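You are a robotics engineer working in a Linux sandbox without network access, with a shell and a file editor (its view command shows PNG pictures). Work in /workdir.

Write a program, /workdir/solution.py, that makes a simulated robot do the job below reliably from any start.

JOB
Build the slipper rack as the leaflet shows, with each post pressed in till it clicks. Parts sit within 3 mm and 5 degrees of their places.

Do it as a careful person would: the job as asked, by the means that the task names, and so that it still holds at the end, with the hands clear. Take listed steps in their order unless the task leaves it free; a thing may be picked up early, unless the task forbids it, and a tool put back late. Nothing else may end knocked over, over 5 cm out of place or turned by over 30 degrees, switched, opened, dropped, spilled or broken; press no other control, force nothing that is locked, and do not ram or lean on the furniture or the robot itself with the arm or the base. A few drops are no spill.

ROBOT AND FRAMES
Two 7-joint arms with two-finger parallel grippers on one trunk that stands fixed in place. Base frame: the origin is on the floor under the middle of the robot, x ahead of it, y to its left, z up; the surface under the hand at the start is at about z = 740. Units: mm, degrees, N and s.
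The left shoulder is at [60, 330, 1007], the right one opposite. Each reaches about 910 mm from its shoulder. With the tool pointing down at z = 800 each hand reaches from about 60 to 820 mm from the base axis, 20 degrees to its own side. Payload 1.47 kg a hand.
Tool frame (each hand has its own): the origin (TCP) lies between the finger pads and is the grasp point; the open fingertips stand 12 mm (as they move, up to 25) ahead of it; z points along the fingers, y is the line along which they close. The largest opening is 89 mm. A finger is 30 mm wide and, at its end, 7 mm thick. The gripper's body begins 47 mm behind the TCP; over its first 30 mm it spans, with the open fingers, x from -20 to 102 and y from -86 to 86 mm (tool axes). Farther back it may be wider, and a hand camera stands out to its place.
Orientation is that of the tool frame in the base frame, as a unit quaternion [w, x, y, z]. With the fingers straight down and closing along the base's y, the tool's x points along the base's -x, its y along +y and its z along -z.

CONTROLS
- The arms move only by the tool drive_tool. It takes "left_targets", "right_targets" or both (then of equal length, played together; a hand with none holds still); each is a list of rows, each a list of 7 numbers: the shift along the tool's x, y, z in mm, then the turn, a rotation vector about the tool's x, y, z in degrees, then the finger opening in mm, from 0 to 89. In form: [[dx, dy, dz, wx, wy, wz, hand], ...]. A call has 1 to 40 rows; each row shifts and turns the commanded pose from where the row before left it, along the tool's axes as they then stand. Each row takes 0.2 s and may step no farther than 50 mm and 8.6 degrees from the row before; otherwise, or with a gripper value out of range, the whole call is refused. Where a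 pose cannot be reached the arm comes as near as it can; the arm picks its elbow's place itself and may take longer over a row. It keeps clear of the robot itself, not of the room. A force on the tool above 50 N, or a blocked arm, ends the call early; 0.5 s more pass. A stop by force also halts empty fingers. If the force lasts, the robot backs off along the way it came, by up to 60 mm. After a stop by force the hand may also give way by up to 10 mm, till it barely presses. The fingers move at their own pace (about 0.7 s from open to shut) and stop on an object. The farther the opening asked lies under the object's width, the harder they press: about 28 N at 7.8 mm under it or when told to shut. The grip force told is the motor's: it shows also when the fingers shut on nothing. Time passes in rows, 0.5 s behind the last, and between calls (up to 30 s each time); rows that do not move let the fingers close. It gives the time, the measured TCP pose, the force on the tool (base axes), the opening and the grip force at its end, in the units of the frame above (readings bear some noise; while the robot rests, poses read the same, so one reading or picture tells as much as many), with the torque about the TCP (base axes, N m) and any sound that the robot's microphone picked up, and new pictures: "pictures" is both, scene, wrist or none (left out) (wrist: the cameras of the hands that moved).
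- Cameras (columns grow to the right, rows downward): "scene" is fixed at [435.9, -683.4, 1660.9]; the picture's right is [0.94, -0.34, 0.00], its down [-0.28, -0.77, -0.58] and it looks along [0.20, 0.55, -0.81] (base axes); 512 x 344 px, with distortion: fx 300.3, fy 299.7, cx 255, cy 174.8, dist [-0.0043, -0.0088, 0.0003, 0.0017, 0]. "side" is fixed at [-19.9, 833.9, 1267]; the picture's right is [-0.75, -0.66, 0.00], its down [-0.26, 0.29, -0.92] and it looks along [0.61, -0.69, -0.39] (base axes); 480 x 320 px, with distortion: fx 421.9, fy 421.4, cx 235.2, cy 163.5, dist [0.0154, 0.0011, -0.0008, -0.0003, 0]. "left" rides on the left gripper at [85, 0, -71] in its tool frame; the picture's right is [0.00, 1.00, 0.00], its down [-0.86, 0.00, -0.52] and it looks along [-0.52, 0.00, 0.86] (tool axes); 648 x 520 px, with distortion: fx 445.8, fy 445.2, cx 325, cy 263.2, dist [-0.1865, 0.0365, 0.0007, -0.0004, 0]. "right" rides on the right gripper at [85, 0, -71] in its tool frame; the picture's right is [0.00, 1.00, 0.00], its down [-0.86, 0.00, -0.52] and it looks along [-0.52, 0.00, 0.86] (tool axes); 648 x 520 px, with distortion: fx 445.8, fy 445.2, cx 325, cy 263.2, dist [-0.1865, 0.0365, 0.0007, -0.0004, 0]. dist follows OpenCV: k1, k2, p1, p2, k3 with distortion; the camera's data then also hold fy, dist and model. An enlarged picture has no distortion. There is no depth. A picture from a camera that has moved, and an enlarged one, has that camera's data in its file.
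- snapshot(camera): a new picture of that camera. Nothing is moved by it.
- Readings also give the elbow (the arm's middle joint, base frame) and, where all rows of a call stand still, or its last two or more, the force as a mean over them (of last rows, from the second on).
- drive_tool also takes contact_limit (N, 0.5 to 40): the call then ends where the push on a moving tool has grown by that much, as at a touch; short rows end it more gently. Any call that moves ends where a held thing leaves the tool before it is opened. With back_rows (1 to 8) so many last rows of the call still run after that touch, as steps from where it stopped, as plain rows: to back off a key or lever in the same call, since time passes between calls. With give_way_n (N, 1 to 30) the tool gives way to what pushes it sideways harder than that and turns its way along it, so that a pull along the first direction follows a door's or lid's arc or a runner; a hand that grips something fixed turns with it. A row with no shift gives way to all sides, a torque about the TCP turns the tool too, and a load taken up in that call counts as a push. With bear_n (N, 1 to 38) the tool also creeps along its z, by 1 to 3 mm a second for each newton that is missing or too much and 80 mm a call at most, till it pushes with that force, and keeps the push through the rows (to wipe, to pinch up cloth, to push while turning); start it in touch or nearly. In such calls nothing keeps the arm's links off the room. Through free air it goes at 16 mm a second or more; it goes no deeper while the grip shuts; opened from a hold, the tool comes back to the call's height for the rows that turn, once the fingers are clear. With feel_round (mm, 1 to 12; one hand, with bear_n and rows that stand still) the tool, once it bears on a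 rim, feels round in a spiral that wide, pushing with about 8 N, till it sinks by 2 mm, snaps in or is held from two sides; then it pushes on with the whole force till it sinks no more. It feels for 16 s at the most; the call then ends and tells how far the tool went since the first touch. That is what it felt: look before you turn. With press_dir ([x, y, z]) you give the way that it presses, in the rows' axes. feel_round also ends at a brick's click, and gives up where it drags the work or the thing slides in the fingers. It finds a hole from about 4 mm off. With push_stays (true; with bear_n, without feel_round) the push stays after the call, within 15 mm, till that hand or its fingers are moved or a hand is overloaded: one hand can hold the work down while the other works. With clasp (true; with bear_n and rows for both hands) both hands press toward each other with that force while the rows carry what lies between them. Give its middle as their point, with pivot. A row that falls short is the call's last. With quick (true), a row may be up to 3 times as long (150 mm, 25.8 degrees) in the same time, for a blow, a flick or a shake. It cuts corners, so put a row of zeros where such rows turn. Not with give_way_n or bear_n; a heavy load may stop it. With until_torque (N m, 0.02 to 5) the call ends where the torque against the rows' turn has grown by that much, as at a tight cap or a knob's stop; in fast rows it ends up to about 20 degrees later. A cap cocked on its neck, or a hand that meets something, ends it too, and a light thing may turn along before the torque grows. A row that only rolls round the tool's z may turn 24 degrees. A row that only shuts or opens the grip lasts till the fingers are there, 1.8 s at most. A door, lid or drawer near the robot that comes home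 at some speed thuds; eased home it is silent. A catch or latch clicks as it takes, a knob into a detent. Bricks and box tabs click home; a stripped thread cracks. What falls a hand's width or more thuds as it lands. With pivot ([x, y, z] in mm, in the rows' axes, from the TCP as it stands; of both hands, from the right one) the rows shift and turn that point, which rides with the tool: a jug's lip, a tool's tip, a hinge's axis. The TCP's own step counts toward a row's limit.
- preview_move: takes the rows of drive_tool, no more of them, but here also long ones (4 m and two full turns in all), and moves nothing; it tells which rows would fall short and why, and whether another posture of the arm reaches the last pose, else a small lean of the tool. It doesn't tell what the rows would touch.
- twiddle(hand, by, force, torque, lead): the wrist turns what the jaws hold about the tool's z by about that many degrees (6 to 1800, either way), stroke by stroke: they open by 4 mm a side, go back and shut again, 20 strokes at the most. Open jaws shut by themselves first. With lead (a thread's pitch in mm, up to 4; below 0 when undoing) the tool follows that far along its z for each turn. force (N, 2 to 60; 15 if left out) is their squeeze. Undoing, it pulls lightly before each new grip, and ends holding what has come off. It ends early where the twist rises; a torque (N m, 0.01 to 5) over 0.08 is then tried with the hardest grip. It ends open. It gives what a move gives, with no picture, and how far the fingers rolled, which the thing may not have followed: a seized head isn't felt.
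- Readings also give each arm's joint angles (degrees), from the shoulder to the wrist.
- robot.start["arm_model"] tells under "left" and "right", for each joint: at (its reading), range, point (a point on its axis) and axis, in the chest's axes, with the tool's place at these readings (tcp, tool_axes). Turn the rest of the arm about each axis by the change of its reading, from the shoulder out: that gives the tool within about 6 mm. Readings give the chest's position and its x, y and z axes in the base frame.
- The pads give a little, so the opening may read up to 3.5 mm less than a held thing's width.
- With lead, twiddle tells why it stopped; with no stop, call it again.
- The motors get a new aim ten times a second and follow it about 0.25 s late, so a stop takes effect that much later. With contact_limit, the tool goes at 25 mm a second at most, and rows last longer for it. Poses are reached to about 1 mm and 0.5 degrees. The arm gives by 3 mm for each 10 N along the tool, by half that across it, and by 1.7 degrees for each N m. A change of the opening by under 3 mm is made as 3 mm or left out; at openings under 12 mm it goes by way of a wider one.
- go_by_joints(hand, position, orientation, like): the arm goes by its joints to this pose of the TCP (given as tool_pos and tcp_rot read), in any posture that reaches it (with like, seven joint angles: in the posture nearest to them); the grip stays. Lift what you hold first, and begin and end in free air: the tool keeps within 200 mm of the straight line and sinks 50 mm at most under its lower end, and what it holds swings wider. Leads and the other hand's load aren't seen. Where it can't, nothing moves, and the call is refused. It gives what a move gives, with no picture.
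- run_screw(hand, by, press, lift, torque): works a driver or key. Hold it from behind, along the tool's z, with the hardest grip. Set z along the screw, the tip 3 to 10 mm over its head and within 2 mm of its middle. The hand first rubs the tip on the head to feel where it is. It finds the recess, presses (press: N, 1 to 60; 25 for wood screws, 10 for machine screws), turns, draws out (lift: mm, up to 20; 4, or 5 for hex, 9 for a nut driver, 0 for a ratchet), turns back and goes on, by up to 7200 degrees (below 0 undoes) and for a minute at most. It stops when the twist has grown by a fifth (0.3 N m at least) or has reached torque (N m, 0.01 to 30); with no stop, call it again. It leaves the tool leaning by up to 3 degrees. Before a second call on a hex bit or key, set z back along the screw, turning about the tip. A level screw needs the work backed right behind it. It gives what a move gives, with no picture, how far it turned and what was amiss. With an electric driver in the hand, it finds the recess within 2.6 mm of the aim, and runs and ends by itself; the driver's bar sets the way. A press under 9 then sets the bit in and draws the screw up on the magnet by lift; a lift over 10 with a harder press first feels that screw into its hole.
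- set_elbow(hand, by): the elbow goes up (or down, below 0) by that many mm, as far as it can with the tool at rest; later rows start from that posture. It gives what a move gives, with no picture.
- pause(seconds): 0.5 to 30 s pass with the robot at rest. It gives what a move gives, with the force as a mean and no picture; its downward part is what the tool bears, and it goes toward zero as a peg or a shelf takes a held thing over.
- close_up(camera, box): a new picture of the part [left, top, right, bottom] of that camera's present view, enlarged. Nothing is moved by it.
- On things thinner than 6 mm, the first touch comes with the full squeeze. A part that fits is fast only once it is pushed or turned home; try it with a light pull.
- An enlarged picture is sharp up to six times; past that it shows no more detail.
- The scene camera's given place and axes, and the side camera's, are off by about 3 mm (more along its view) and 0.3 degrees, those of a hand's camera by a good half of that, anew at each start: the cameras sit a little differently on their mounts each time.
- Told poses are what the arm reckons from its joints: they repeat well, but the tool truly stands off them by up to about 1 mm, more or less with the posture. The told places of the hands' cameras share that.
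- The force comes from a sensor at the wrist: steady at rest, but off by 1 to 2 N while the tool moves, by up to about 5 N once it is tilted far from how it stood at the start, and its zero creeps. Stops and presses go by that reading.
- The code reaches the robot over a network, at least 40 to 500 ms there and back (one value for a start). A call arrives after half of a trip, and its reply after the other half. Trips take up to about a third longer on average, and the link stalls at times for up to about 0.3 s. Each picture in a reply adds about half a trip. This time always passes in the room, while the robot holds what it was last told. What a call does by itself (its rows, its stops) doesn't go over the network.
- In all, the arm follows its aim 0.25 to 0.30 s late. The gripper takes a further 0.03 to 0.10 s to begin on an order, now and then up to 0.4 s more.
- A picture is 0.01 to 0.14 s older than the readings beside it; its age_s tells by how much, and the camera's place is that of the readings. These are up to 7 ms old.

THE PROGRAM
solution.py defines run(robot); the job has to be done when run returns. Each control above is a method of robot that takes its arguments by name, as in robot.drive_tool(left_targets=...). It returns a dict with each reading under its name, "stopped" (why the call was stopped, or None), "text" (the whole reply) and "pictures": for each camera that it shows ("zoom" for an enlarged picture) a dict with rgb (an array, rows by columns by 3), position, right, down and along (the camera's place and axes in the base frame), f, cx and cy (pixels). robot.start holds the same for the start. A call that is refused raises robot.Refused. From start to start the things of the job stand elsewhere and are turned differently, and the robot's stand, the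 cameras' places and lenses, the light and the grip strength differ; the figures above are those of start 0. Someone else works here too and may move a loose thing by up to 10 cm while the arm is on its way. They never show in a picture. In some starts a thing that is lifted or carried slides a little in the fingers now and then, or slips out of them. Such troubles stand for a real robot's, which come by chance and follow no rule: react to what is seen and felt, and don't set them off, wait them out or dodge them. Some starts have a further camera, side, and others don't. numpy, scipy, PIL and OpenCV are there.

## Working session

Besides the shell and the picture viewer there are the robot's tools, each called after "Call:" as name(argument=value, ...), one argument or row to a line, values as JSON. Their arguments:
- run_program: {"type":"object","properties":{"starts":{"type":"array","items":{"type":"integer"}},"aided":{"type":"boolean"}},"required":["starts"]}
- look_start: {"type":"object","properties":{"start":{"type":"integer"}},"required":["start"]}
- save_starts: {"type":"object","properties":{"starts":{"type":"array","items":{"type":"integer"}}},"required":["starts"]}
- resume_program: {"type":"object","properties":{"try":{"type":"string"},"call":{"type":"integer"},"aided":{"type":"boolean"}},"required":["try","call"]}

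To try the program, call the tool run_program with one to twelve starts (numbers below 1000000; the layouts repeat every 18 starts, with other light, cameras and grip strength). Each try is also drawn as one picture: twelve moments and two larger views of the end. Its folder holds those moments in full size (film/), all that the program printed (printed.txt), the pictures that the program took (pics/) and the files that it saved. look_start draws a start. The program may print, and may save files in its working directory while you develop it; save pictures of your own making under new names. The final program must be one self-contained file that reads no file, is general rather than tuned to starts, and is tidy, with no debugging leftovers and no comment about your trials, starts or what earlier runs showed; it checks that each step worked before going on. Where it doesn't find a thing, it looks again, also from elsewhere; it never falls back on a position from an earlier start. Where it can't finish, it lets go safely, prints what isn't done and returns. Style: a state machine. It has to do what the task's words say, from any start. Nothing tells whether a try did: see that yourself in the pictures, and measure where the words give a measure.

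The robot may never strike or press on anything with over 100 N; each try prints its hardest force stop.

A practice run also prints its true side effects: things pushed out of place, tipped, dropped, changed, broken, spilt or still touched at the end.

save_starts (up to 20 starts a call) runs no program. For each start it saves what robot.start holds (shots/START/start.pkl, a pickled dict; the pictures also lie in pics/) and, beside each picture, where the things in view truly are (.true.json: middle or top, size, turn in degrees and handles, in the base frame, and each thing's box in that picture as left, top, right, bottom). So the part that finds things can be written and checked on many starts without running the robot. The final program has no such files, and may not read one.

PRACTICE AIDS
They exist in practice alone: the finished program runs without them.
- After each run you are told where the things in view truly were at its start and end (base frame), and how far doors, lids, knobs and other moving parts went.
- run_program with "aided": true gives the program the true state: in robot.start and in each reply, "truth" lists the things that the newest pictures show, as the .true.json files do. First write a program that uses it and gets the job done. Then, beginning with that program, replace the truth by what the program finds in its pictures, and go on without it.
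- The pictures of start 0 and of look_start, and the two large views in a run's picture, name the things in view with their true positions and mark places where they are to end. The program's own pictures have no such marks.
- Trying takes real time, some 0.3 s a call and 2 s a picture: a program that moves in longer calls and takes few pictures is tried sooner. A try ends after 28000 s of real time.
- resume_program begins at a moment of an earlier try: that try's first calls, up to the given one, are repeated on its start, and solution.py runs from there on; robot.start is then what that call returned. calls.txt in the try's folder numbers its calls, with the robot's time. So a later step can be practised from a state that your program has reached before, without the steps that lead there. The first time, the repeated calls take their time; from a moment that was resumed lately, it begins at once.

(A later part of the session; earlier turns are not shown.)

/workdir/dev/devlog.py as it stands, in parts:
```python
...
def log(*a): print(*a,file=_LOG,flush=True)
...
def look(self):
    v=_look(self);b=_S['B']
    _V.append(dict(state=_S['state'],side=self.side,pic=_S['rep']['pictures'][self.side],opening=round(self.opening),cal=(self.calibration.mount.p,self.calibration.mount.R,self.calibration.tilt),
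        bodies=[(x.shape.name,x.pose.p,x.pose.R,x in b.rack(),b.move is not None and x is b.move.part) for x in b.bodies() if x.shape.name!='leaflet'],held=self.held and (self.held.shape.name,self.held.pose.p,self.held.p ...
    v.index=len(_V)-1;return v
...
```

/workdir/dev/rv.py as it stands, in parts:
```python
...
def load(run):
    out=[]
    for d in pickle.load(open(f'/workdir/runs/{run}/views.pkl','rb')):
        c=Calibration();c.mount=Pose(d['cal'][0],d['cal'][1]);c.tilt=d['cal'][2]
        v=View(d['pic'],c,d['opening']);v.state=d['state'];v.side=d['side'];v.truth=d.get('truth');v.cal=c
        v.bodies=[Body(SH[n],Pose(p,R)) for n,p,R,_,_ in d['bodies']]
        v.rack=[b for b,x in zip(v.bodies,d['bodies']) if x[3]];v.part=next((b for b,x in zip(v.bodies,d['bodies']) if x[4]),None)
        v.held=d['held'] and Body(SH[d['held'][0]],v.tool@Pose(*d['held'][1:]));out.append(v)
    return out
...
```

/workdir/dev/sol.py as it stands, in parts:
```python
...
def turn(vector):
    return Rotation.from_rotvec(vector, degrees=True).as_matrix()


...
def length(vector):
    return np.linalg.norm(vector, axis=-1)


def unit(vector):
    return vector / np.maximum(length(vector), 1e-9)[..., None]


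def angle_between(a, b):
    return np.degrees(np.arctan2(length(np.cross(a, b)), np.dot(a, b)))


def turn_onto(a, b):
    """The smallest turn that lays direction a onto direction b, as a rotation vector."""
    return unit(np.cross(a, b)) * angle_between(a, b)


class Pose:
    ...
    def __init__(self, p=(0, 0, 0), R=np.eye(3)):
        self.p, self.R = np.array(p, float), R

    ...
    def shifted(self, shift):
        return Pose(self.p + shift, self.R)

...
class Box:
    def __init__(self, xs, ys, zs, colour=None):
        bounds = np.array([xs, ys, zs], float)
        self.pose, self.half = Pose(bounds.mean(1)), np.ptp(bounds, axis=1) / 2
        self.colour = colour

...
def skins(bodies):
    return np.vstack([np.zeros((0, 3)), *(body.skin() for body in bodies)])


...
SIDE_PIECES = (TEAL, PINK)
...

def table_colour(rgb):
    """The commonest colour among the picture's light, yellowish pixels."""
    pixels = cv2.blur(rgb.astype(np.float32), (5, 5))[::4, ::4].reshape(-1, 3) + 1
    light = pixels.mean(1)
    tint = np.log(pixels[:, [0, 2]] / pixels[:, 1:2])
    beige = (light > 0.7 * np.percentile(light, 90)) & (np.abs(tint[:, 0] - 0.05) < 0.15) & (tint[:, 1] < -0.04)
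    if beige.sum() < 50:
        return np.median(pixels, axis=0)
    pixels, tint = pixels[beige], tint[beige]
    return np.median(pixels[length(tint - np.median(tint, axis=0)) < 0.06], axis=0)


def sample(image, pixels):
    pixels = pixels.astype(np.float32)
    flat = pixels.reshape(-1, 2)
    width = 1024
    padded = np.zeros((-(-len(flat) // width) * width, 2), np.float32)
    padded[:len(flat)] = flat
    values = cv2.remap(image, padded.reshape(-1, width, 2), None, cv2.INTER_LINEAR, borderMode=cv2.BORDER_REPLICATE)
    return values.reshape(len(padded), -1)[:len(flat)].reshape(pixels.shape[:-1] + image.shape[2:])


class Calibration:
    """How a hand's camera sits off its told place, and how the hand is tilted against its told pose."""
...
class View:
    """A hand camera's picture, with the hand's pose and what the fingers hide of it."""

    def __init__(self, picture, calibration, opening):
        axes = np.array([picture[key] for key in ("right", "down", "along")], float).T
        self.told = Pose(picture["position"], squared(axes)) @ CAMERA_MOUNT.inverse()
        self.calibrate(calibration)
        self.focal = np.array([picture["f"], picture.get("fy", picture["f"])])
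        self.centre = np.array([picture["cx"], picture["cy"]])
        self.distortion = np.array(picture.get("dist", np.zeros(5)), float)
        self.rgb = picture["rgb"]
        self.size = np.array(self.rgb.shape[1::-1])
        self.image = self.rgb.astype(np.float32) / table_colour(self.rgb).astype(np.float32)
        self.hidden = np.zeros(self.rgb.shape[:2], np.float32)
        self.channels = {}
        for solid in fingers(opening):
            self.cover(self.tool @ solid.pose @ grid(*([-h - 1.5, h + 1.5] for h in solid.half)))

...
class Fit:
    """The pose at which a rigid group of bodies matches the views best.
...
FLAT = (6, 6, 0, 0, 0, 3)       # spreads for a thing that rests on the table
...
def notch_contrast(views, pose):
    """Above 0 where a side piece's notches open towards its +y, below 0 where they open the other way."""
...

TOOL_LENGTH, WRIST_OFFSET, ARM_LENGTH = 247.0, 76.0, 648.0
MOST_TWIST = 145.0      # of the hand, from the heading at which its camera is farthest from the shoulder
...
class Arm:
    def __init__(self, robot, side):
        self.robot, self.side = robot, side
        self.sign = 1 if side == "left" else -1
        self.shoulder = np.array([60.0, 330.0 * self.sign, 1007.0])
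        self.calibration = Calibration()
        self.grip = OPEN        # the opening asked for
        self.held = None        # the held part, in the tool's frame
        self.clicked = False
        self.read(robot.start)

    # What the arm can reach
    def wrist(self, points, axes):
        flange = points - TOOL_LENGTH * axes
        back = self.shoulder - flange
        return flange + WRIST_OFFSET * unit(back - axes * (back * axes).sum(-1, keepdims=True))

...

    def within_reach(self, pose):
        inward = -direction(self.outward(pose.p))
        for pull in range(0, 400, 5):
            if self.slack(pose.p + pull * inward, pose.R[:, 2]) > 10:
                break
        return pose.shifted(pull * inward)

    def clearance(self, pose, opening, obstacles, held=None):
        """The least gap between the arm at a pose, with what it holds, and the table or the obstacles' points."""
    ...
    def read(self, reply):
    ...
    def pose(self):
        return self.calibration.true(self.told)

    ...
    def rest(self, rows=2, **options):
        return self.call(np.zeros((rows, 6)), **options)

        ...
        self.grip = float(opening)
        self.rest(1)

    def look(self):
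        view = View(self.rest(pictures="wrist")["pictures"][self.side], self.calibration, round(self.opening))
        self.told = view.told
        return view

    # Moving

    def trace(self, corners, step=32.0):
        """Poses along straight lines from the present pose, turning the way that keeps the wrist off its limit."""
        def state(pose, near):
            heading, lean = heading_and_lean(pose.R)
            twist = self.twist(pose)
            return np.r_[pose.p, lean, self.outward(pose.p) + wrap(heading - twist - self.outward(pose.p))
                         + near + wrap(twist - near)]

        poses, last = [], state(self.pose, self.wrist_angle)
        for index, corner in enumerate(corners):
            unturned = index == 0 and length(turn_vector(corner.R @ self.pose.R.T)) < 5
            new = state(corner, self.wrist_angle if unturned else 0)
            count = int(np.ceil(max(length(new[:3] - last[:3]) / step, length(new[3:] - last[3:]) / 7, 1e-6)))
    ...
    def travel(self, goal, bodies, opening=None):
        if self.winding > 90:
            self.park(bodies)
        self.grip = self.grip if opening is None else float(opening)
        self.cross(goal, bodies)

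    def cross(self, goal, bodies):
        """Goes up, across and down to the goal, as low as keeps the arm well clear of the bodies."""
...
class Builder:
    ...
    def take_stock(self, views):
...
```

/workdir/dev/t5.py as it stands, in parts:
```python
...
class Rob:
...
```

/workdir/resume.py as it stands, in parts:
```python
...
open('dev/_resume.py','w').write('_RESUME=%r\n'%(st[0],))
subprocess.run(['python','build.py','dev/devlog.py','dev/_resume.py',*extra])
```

View /workdir/v/a.png

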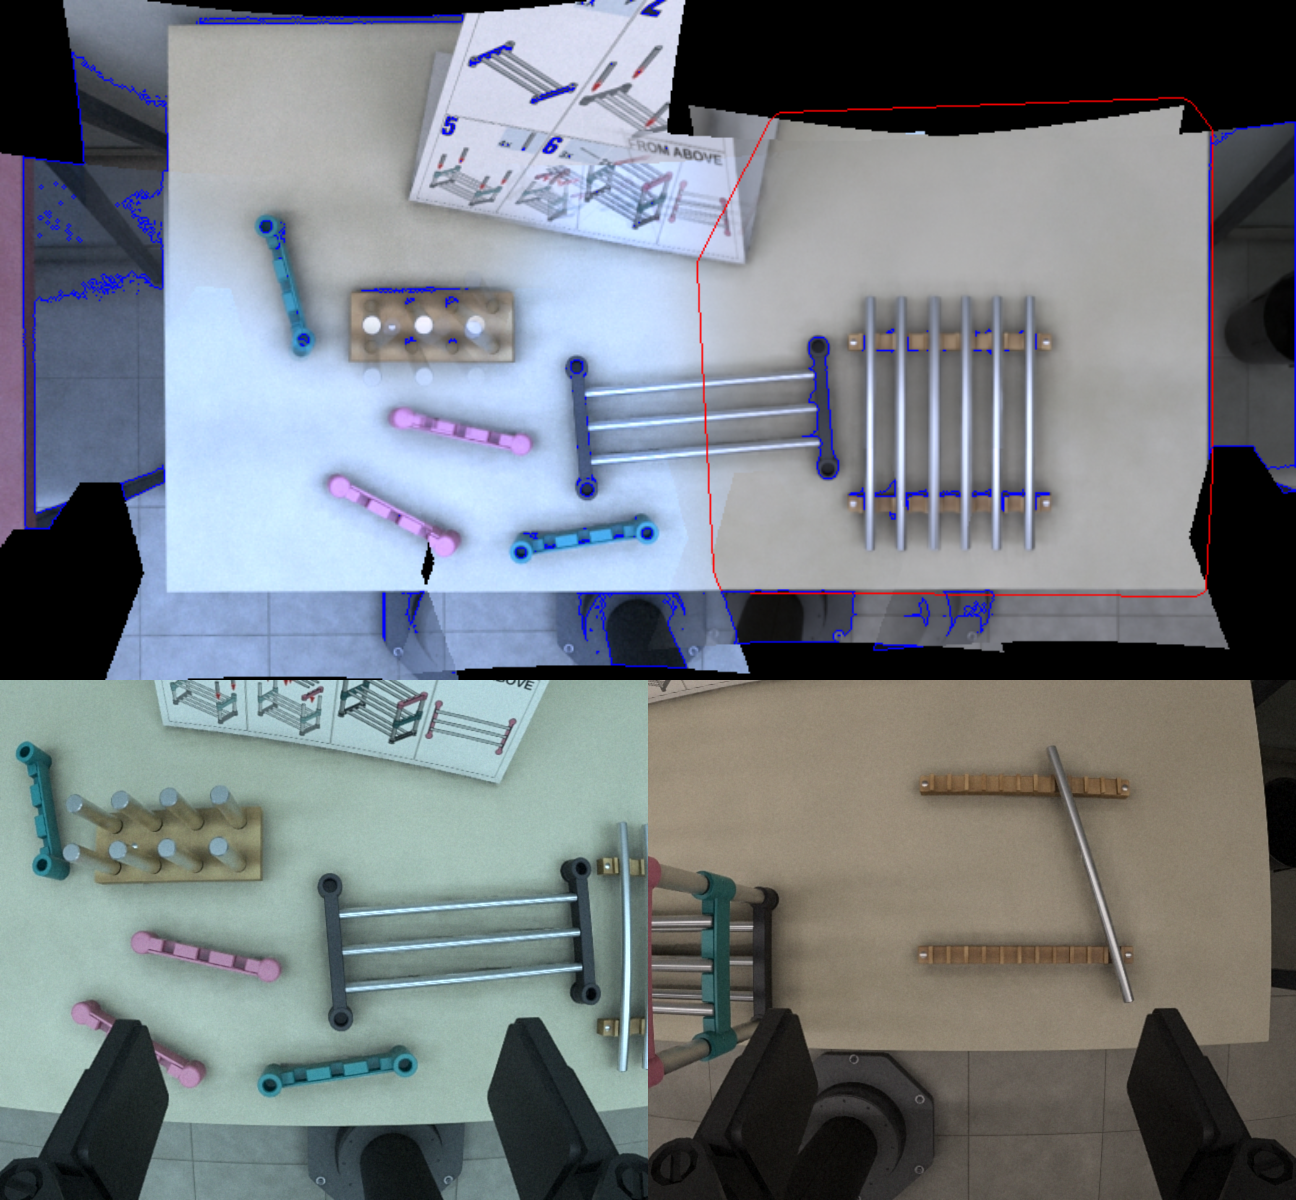

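```bash
cd /workdir && cp -r src src_020
python - <<'E'
def sub(f,a,b):
    s=open(f).read();assert s.count(a)==1,(f,a,s.count(a));open(f,'w').write(s.replace(a,b))
def between(f,a,b,new):
    s=open(f).read();i=s.index(a);j=s.index(b,i) if b else len(s);open(f,'w').write(s[:i]+new+s[j:])
# ---- colour balance
f='src/c_vision.py'
between(f,'def table_colour','def sample','''def tint(colours):
    return np.log(colours[..., [0, 2]] / colours[..., 1:2])


def table_colour(rgb, usual):
    """The table's colour in a picture. Without a usual colour for this camera, the table must fill most of it."""
    pixels = cv2.blur(rgb.astype(np.float32), (5, 5))[::4, ::4].reshape(-1, 3) + 1
    light = pixels.mean(1)
    pixels = pixels[light > 0.7 * np.percentile(light, 90)]
    if usual is None:
        usual = np.median(pixels, axis=0)
    alike = length(tint(pixels) - tint(usual)) < 0.07
    return np.median(pixels[alike], axis=0) if alike.sum() > 200 else usual


''')
sub(f,'def __init__(self, picture, calibration, opening):','def __init__(self, picture, calibration, opening, usual_colour):')
sub(f,'''        self.image = self.rgb.astype(np.float32) / table_colour(self.rgb).astype(np.float32)
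''','''        self.table_colour = table_colour(self.rgb, usual_colour)
        self.image = self.rgb.astype(np.float32) / self.table_colour.astype(np.float32)
''')
f='src/e_arm.py'
sub(f,'''        self.clicked = False
''','''        self.clicked = False
        self.table_colour = None
''')
between(f,'    def look(self):','    # Moving','''    def look(self):
        picture = self.rest(pictures="wrist")["pictures"][self.side]
        view = View(picture, self.calibration, round(self.opening), self.table_colour)
        self.told = view.told
        if self.table_colour is None:
            self.table_colour = view.table_colour
        return view

    def look_from(self, pose, bodies, opening=None):
        """Takes a picture from a pose, or from as far above it as the bodies demand."""
        obstacles, width = skins(bodies), round(self.opening if opening is None else opening)
        for height in range(0, 300, 15):
            eye = self.within_reach(pose.shifted(height * Z))
            if self.clearance(eye, width, obstacles, self.held) > 4:
                break
        self.travel(eye, bodies, opening)
        return self.look()

''')
sub(f,'''    def within_reach(''','''    def wrist_bend(self, pose):
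        """The least angle between forearm and fingers while the hand leans over into a pose, with the elbow up."""
        bends = []
        for share in (0.4, 0.6, 0.8, 1.0):
            axis = turn(share * turn_onto(-Z, pose.R[:, 2])) @ -Z
            reach = self.wrist(pose.p, axis) - self.shoulder
            cosine = (FOREARM ** 2 + reach @ reach - (ARM_LENGTH - FOREARM) ** 2) / (2 * FOREARM * length(reach))
            forearm = turn(np.degrees(np.arccos(min(1, cosine))) * unit(np.cross(Z, reach))) @ reach
            bends.append(angle_between(forearm, axis))
        return min(bends)

    def within_reach(''')
sub(f,'TOOL_LENGTH, WRIST_OFFSET, ARM_LENGTH = 247.0, 76.0, 648.0','TOOL_LENGTH, WRIST_OFFSET, FOREARM, ARM_LENGTH = 247.0, 76.0, 351.0, 648.0')
f='dev/rv.py'
sub(f,"v=View(d['pic'],c,d['opening']);","v=View(d['pic'],c,d['opening'],usual.get(d['side']));usual.setdefault(d['side'],d.get('usual') if d.get('usual') is not None else v.table_colour);")
sub(f,"    out=[]\n","    out=[];usual={}\n")
sub(f,"        c=Calibration();","        if d.get('usual') is not None: usual[d['side']]=d['usual']\n        c=Calibration();")
sub('dev/devlog.py',"opening=round(self.opening),","opening=round(self.opening),usual=self.table_colour,")
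E
cat > dev/t20.py <<'E'
from rv import *
from t5 import Rob
import sol
for r in sorted(glob.glob('runs/020_*'))+['runs/019_start%d'%s for s in (28,31,44,45)]:
    V=load(r[5:]);out=[]
    for side in('left','right'):
        c=np.array([v.table_colour for v in V if v.side==side]);t=tint(c)
        out.append('%s d%.2f b%d-%d'%(t[0],length(t-t[0]).max(),c[:,1].min(),c[:,1].max()))
    b=Builder(Rob());b.take_stock(V[:5])
    n=[notch_contrast([v],Fit([v],[v.part],[v.part.shape.name],v.part.pose,FLAT,reach=22).pose)*length(v.part.pose.p-v.camera.p)**2 for v in V if v.state=='locate' and v.part.shape in SIDE_PIECES]
    print(r[-2:],out,len(b.loose),np.array(n))
E
python dev/t20.py
```

```text
46 ['[ 0.05 -0.15] d0.05 b121-174', '[ 0.08 -0.18] d0.02 b131-182'] 18 [1.26 1.16 1.2  1.17 1.15]
47 ['[-0.07 -0.08] d0.04 b122-169', '[ 0.11 -0.18] d0.02 b108-146'] 18 [1.26 1.1  1.35 1.19]
48 ['[ 0.04 -0.12] d0.04 b133-195', '[ 0.09 -0.16] d0.02 b145-213'] 18 [1.18 1.04 1.06 1.24 1.43 1.07]
49 ['[-0.15 -0.05] d0.01 b155-190', '[ 0.08 -0.18] d0.01 b133-156'] 18 []
50 ['[ 0.06 -0.19] d0.05 b110-176', '[ 0.04 -0.18] d0.03 b113-154'] 18 [1.07 1.2  1.33 1.2 ]
51 ['[ 0.06 -0.15] d0.05 b139-202', '[ 0.1  -0.18] d0.04 b139-188'] 18 [ 1.13 -0.98  1.17  1.21  0.89  1.34]
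52 ['[ 0.12 -0.21] d0.05 b131-198', '[ 0.12 -0.21] d0.04 b126-192'] 18 [0.97 1.1  1.12 1.07]
53 ['[ 0.07 -0.21] d0.04 b136-177', '[ 0.06 -0.2 ] d0.01 b148-195'] 18 [1.26 1.22 1.34 1.27]
54 ['[ 0.06 -0.11] d0.04 b121-195', '[ 0.08 -0.14] d0.01 b115-147'] 18 [ 1.18  1.24  1.34  1.17  1.07  1.37 -1.25  1.33  1.16  1.29]
55 ['[ 0.04 -0.15] d0.04 b134-188', '[ 0.06 -0.18] d0.03 b119-169'] 18 [1.09 1.05 0.83 1.32 1.3 ]
61 ['[ 0.05 -0.19] d0.05 b168-239', '[ 0.07 -0.21] d0.04 b141-185'] 18 [1.21 1.21 1.32 0.94 1.32]
62 ['[ 0.09 -0.17] d0.02 b140-180', '[ 0.05 -0.17] d0.02 b118-147'] 18 [0.9  0.93 1.23 0.89 1.07]
28 ['[ 0.05 -0.16] d0.05 b131-202', '[ 0.05 -0.18] d0.04 b162-210'] 18 [1.12 0.9  1.26 1.19 1.3  1.27 1.16]
31 ['[ 0.07 -0.23] d0.02 b124-175', '[ 0.09 -0.23] d0.01 b110-149'] 18 [1.03 1.21 1.   0.79 0.96 1.24 1.2  1.22]
44 ['[ 0.02 -0.19] d0.05 b131-174', '[ 0.04 -0.21] d0.01 b134-156'] 18 []
45 ['[ 0.04 -0.14] d0.02 b133-177', '[ 0.06 -0.13] d0.01 b128-173'] 18 [1.11 1.32 1.26 1.17 1.27 1.13 1.17 1.21 1.13 1.21 1.13]
```

```bash
cd /workdir; ls; wc -l src/*.py
```

```text
build.py
dev
mont.py
pics
resume.py
runs
shots
solution.py
src
src_020
start0
summ.py
v
  225 src/a_geometry.py
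   99 src/b_parts.py
  273 src/c_vision.py
  192 src/d_finding.py
  260 src/e_arm.py
  169 src/f_planning.py
  480 src/g_builder.py
 1698 total
```

```bash
cd /workdir; cat src/a_geometry.py src/b_parts.py
```

```text
"""Builds the slipper rack in the leaflet's order.

The left hand sets posts and side pieces, the right hand lays rods. Parts are found by fitting
their outlines to the hand cameras' pictures; each joint is pressed until it clicks.
Units are mm, degrees and N, in the robot's base frame unless said otherwise.
"""
import copy
import functools
import itertools

import cv2
import numpy as np
from scipy.optimize import least_squares
from scipy.spatial.transform import Rotation

# ---------------------------------------------------------------------------------------------
# Geometry
# ---------------------------------------------------------------------------------------------

X, Y, Z = np.eye(3)


def turn(vector):
    return Rotation.from_rotvec(vector, degrees=True).as_matrix()


def turn_vector(matrix):
    return Rotation.from_matrix(matrix).as_rotvec(degrees=True)


def squared(matrix):
    """The nearest true rotation."""
    return Rotation.from_matrix(matrix).as_matrix()


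def wrap(angle, period=360):
    return (angle + period / 2) % period - period / 2


def direction(angle):
    angle = np.radians(angle)
    return np.stack([np.cos(angle), np.sin(angle), 0 * angle], -1)


def bearing(vector):
    return np.degrees(np.arctan2(vector[1], vector[0]))


def length(vector):
    return np.linalg.norm(vector, axis=-1)


def unit(vector):
    return vector / np.maximum(length(vector), 1e-9)[..., None]


def angle_between(a, b):
    return np.degrees(np.arctan2(length(np.cross(a, b)), np.dot(a, b)))


def turn_onto(a, b):
    """The smallest turn that lays direction a onto direction b, as a rotation vector."""
    return unit(np.cross(a, b)) * angle_between(a, b)


class Pose:
    """A rigid transform; `pose @ other` chains poses or maps points."""

    def __init__(self, p=(0, 0, 0), R=np.eye(3)):
        self.p, self.R = np.array(p, float), R

    def __matmul__(self, other):
        if isinstance(other, Pose):
            return Pose(self.R @ other.p + self.p, self.R @ other.R)
        return np.asarray(other, float) @ self.R.T + self.p

    def inverse(self):
        return Pose(-self.R.T @ self.p, self.R.T)

    def shifted(self, shift):
        return Pose(self.p + shift, self.R)

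    def changed(self, change):
        """Shifted by change[:3] and turned about its origin by change[3:], in the outer axes."""
        return Pose(self.p + change[:3], turn(change[3:]) @ self.R)

    @property
    def yaw(self):
        return bearing(self.R[:, 0])


def level(p, yaw=0.0):
    return Pose(p, turn(yaw * Z))


def spread(low, high, spacing):
    """Points at the middles of equal stretches of about this spacing."""
    count = max(1, int(round((high - low) / spacing)))
    return low + (np.arange(count) + 0.5) * (high - low) / count


def span(half, spacing):
    return np.linspace(-half, half, int(np.ceil(2 * half / spacing)) + 1)


def grid(*axes):
    return np.stack(np.meshgrid(*axes, indexing="ij"), -1).reshape(-1, len(axes))


def slab(origin, rays, half):
    with np.errstate(divide="ignore", invalid="ignore"):
        a, b = (-half - origin) / rays, (half - origin) / rays
    return np.fmin(a, b), np.fmax(a, b)


class Box:
    def __init__(self, xs, ys, zs, colour=None):
        bounds = np.array([xs, ys, zs], float)
        self.pose, self.half = Pose(bounds.mean(1)), np.ptp(bounds, axis=1) / 2
        self.colour = colour

    def distance(self, points):
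        over = np.abs(points - self.pose.p) - self.half
        return length(np.maximum(over, 0)) + np.minimum(over.max(-1), 0)

    def entry(self, eye, rays):
        """How far each ray goes before it enters the solid; infinite where it misses."""
        near, far = slab(eye - self.pose.p, rays, self.half)
        near, far = near.max(1), far.min(1)
        return np.where((near < far) & (far > 0), near, np.inf)

    def edges(self, eye, spacing):
        """Points on the edges, with the edges' directions."""
        points, tangents = [], []
        for axis, half in enumerate(self.half):
            axes = [[-h, h] for h in self.half]
            axes[axis] = spread(-half, half, spacing)
            points.append(grid(*axes))
            tangents.append(np.tile(np.eye(3)[axis], (len(points[-1]), 1)))
        return self.pose @ np.vstack(points), np.vstack(tangents)

    def skin(self, spacing):
        points = grid(*(span(h, spacing) for h in self.half))
        return self.pose @ points[(np.abs(points) > self.half - 1e-6).any(1)]


class Cylinder:
    def __init__(self, start, end, radius, colour=None):
        start, end = np.array(start, float), np.array(end, float)
        self.pose = Pose((start + end) / 2, turn(turn_onto(Z, end - start)))
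        self.half, self.radius, self.colour = length(end - start) / 2, radius, colour

    def distance(self, points):
        local = (points - self.pose.p) @ self.pose.R
        side, end = length(local[..., :2]) - self.radius, np.abs(local[..., 2]) - self.half
        return np.hypot(np.maximum(side, 0), np.maximum(end, 0)) + np.minimum(np.maximum(side, end), 0)

    def entry(self, eye, rays):
        """How far each ray goes before it enters the solid; infinite where it misses."""
        eye, rays = (eye - self.pose.p) @ self.pose.R, rays @ self.pose.R
        a, b = (rays[:, :2] ** 2).sum(1) + 1e-12, rays[:, :2] @ eye[:2]
        square = b * b - a * (eye[:2] @ eye[:2] - self.radius ** 2)
        root = np.sqrt(np.maximum(square, 0))
        near, far = slab(eye[2], rays[:, 2], self.half)
        near, far = np.maximum(near, (-b - root) / a), np.minimum(far, (-b + root) / a)
        return np.where((near < far) & (far > 0), near, np.inf)

    def edges(self, eye, spacing):
        """Points on the rims and on the flanks as seen from the eye, with their directions."""
        eye = (eye - self.pose.p) @ self.pose.R
        angles = spread(0, 2 * np.pi, spacing / self.radius)
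        graze = np.arccos(min(1.0, self.radius / max(length(eye[:2]), 1e-6)))
        rims = grid(angles, [-self.half, self.half])
        flanks = grid(np.arctan2(eye[1], eye[0]) + np.array([-graze, graze]),
                      spread(-self.half, self.half, 2 * spacing))
        round_rims = np.c_[-np.sin(rims[:, 0]), np.cos(rims[:, 0]), np.zeros(len(rims))]
        tangents = np.vstack([round_rims, np.tile(Z, (len(flanks), 1))])
        return self.at(np.vstack([rims, flanks])), tangents @ self.pose.R.T

    def skin(self, spacing):
        return self.at(grid(np.radians(np.arange(0, 360, 45)), span(self.half, spacing)))

    def at(self, angle_and_height):
        angle, height = angle_and_height.T
        return self.pose @ np.c_[self.radius * np.cos(angle), self.radius * np.sin(angle), height]


class Shape:
    """A union of solids, in its own frame."""

    def __init__(self, name, solids):
        self.name, self.solids = name, solids
        self.colours = {solid.colour for solid in solids}
        self.skin = np.vstack([solid.skin(9.0) for solid in solids])

    def distance(self, points):
        return np.min([solid.distance(points) for solid in self.solids], axis=0)

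    def entry(self, eye, rays):
        return np.min([solid.entry(eye, rays) for solid in self.solids], axis=0)


class Body:
    """A shape at a pose."""

    def __init__(self, shape, pose):
        self.shape, self.pose = shape, pose

    def skin(self):
        return self.pose @ self.shape.skin

    def distance(self, points):
        return self.shape.distance(self.pose.inverse() @ points)

    def moved(self, motion):
        return Body(self.shape, motion @ self.pose)

    def entry(self, eye, rays):
        return self.shape.entry(self.pose.inverse() @ eye, rays @ self.pose.R)


def skins(bodies):
    return np.vstack([np.zeros((0, 3)), *(body.skin() for body in bodies)])


# ---------------------------------------------------------------------------------------------
# The parts. A part's z points up as it stands in the rack, and its x runs along its length.
# ---------------------------------------------------------------------------------------------

TABLE_Z = 740.0
HALF_LENGTH, HALF_WIDTH = 150.0, 75.0       # from the rack's middle to its posts
BOSS_RADIUS = 13.5
BASE_HEIGHT, BASE_ROD_HEIGHT = 26.0, 15.0
POST_LENGTH, PEG_LENGTH = 112.0, 17.0
TEAL_HEIGHT, BAR_HEIGHT = 42.0, 28.0
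POST_IN_SIDE = 20.0                         # how deep a post's top sits in a side piece
ROD_HALF, ROD_RADIUS = 154.0, 6.5
SHINE_RADIUS = 3.8                          # a rod's flanks mirror the table, so only this much of it stands out
ROD_IN_SIDE = 23.5                          # height of a rod's axis over a side piece's underside
NOTCHES = (-42.0, 0.0, 42.0)
SIGNS = (-1, 1)


def upright(x, y, low, high, radius, colour):
    return Cylinder((x, y, low), (x, y, high), radius, colour)


def side_piece(colour, boss):
    """Its origin is under its middle, and its notches open towards +y. A boss is a list of heights and radii."""
    blocks = [(-64, -49.2), (-34.8, -7.2), (7.2, 34.8), (49.2, 64)]
    return Shape(colour, [upright(s * HALF_WIDTH, 0, 0, *size, colour) for s in SIGNS for size in boss]
                 + [Box((-64, 64), (-8.5, -4.8), (5, BAR_HEIGHT), colour),
                    Box((-64, 64), (-8.5, 8.5), (5, ROD_IN_SIDE - ROD_RADIUS), colour)]
                 + [Box(xs, (-8.5, 8.5), (5, BAR_HEIGHT), colour) for xs in blocks])


CORNERS = [(sx * HALF_LENGTH, sy * HALF_WIDTH) for sx in SIGNS for sy in SIGNS]
BASE = Shape("base", [upright(x, y, 0, BASE_HEIGHT, BOSS_RADIUS, "black") for x, y in CORNERS]
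             + [upright(x, y, 0, 8, 14.5, "black") for x, y in CORNERS]
             + [Box((s * HALF_LENGTH - 8, s * HALF_LENGTH + 8), (-64, 64), (6, 24), "black") for s in SIGNS]
             + [Cylinder((-142, y, BASE_ROD_HEIGHT), (142, y, BASE_ROD_HEIGHT), ROD_RADIUS, None) for y in NOTCHES])
POST = Shape("post", [upright(0, 0, 0, 2, 5.5, "black"),
                      upright(0, 0, 2, PEG_LENGTH, 7.0, "black"),
                      upright(0, 0, PEG_LENGTH, PEG_LENGTH + 4, 9.5, "black"),
                      upright(0, 0, PEG_LENGTH + 4, POST_LENGTH - 1.2, 9.5, "steel"),
                      upright(0, 0, POST_LENGTH - 0.1, POST_LENGTH, 8.6, "cap")])
ROD = Shape("rod", [Cylinder((-ROD_HALF, 0, 0), (ROD_HALF, 0, 0), ROD_RADIUS)])
ROD_SHINE = Shape("rod", [Cylinder((-ROD_HALF, 0, 0), (ROD_HALF, 0, 0), SHINE_RADIUS, "steel")])
TEAL = side_piece("teal", [(TEAL_HEIGHT, BOSS_RADIUS)])
PINK = side_piece("pink", [(BAR_HEIGHT - 4, BOSS_RADIUS), (BAR_HEIGHT - 1, BOSS_RADIUS - 1.5)])
SIDE_PIECES = (TEAL, PINK)

HOLDER = Shape("holder", [Box((-100, 100), (-42, 42), (0, 22), "wood")])
HOLDER_SLOTS = [(x, y, 3.0) for x in (-75, -25, 25, 75) for y in (-25, 25)]
CRADLE = Shape("cradle", [Box((s * 104 - 10, s * 104 + 10), (-125, 125), (0, 15)) for s in SIGNS])
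CRADLE_SLOTS = [(0.0, y, 22.0) for y in (-100, -60, -20, 20, 60, 100)]
ROD_ROW = Shape("rods", [Cylinder((-ROD_HALF, y, z), (ROD_HALF, y, z), SHINE_RADIUS, "steel")
                         for _, y, z in CRADLE_SLOTS])

# For each part: the point that the fingers close on, how far before it the TCP stands, and its width there.
GRIPS = {BASE: ((0, 0, BASE_ROD_HEIGHT), 13, 13), POST: ((0, 0, POST_LENGTH - 22), 9, 19), ROD: ((0, 0, 0), 8, 13),
         TEAL: ((0, 0, 16), 12, 17), PINK: ((0, 0, 16), 12, 17)}
TOPS = {POST: POST_LENGTH, ROD: ROD_RADIUS, TEAL: BAR_HEIGHT, PINK: BAR_HEIGHT}
DEPTHS = {POST: PEG_LENGTH, ROD: BAR_HEIGHT - ROD_IN_SIDE + ROD_RADIUS, TEAL: POST_IN_SIDE, PINK: POST_IN_SIDE}


def tier(socket_top, side):
    """Three of the leaflet's steps: posts, side pieces and rods, each with its place in the base's frame."""
    foot = socket_top - PEG_LENGTH
    deck = foot + POST_LENGTH - POST_IN_SIDE
    return [[Body(POST, Pose((x, y, foot))) for x, y in CORNERS],
            [Body(side, level((s * HALF_LENGTH, 0, deck), s * 90)) for s in SIGNS],
            [Body(ROD, Pose((0, y, deck + ROD_IN_SIDE))) for y in NOTCHES]]


LOWER_TIER = tier(BASE_HEIGHT, TEAL)
STEPS = LOWER_TIER + tier(LOWER_TIER[1][0].pose.p[2] + TEAL_HEIGHT, PINK)
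PLACES = [place for step in STEPS for place in step]


def fingertip_reach(opening):
    """How far the fingertips stand ahead of the TCP."""
    return np.sqrt(55.0 ** 2 - (opening / 2 - 8.2) ** 2) - 29.6


def fingers(opening):
    tip, solids = fingertip_reach(opening), []
    for side in SIGNS:
        for out, zs in (((0, 7), (-17, 0)), ((0, 15), (-40, -17)), ((0, 27), (-52, -40)),
                        ((0, 42), (-62, -52)), ((0, 52), (-95, -62))):
            solids.append(Box((-16, 16), side * (opening / 2 + np.array(out)), tip + np.array(zs)))
    return solids


@functools.lru_cache(maxsize=None)
def hand_shape(opening):
    return Shape("hand", fingers(opening) + [
        Box((-32, 32), (-53, 53), (-150, -44)),         # body
        Box((-61, -30), (-20, 20), (-115, -76)),        # box on the body's back
        Box((73, 109), (-18, 18), (-97, -58)),          # camera
        Box((30, 85), (-6, 6), (-125, -85)),            # camera's strut
        Cylinder((0, 0, -295), (0, 0, -150), 46)])      # wrist
```

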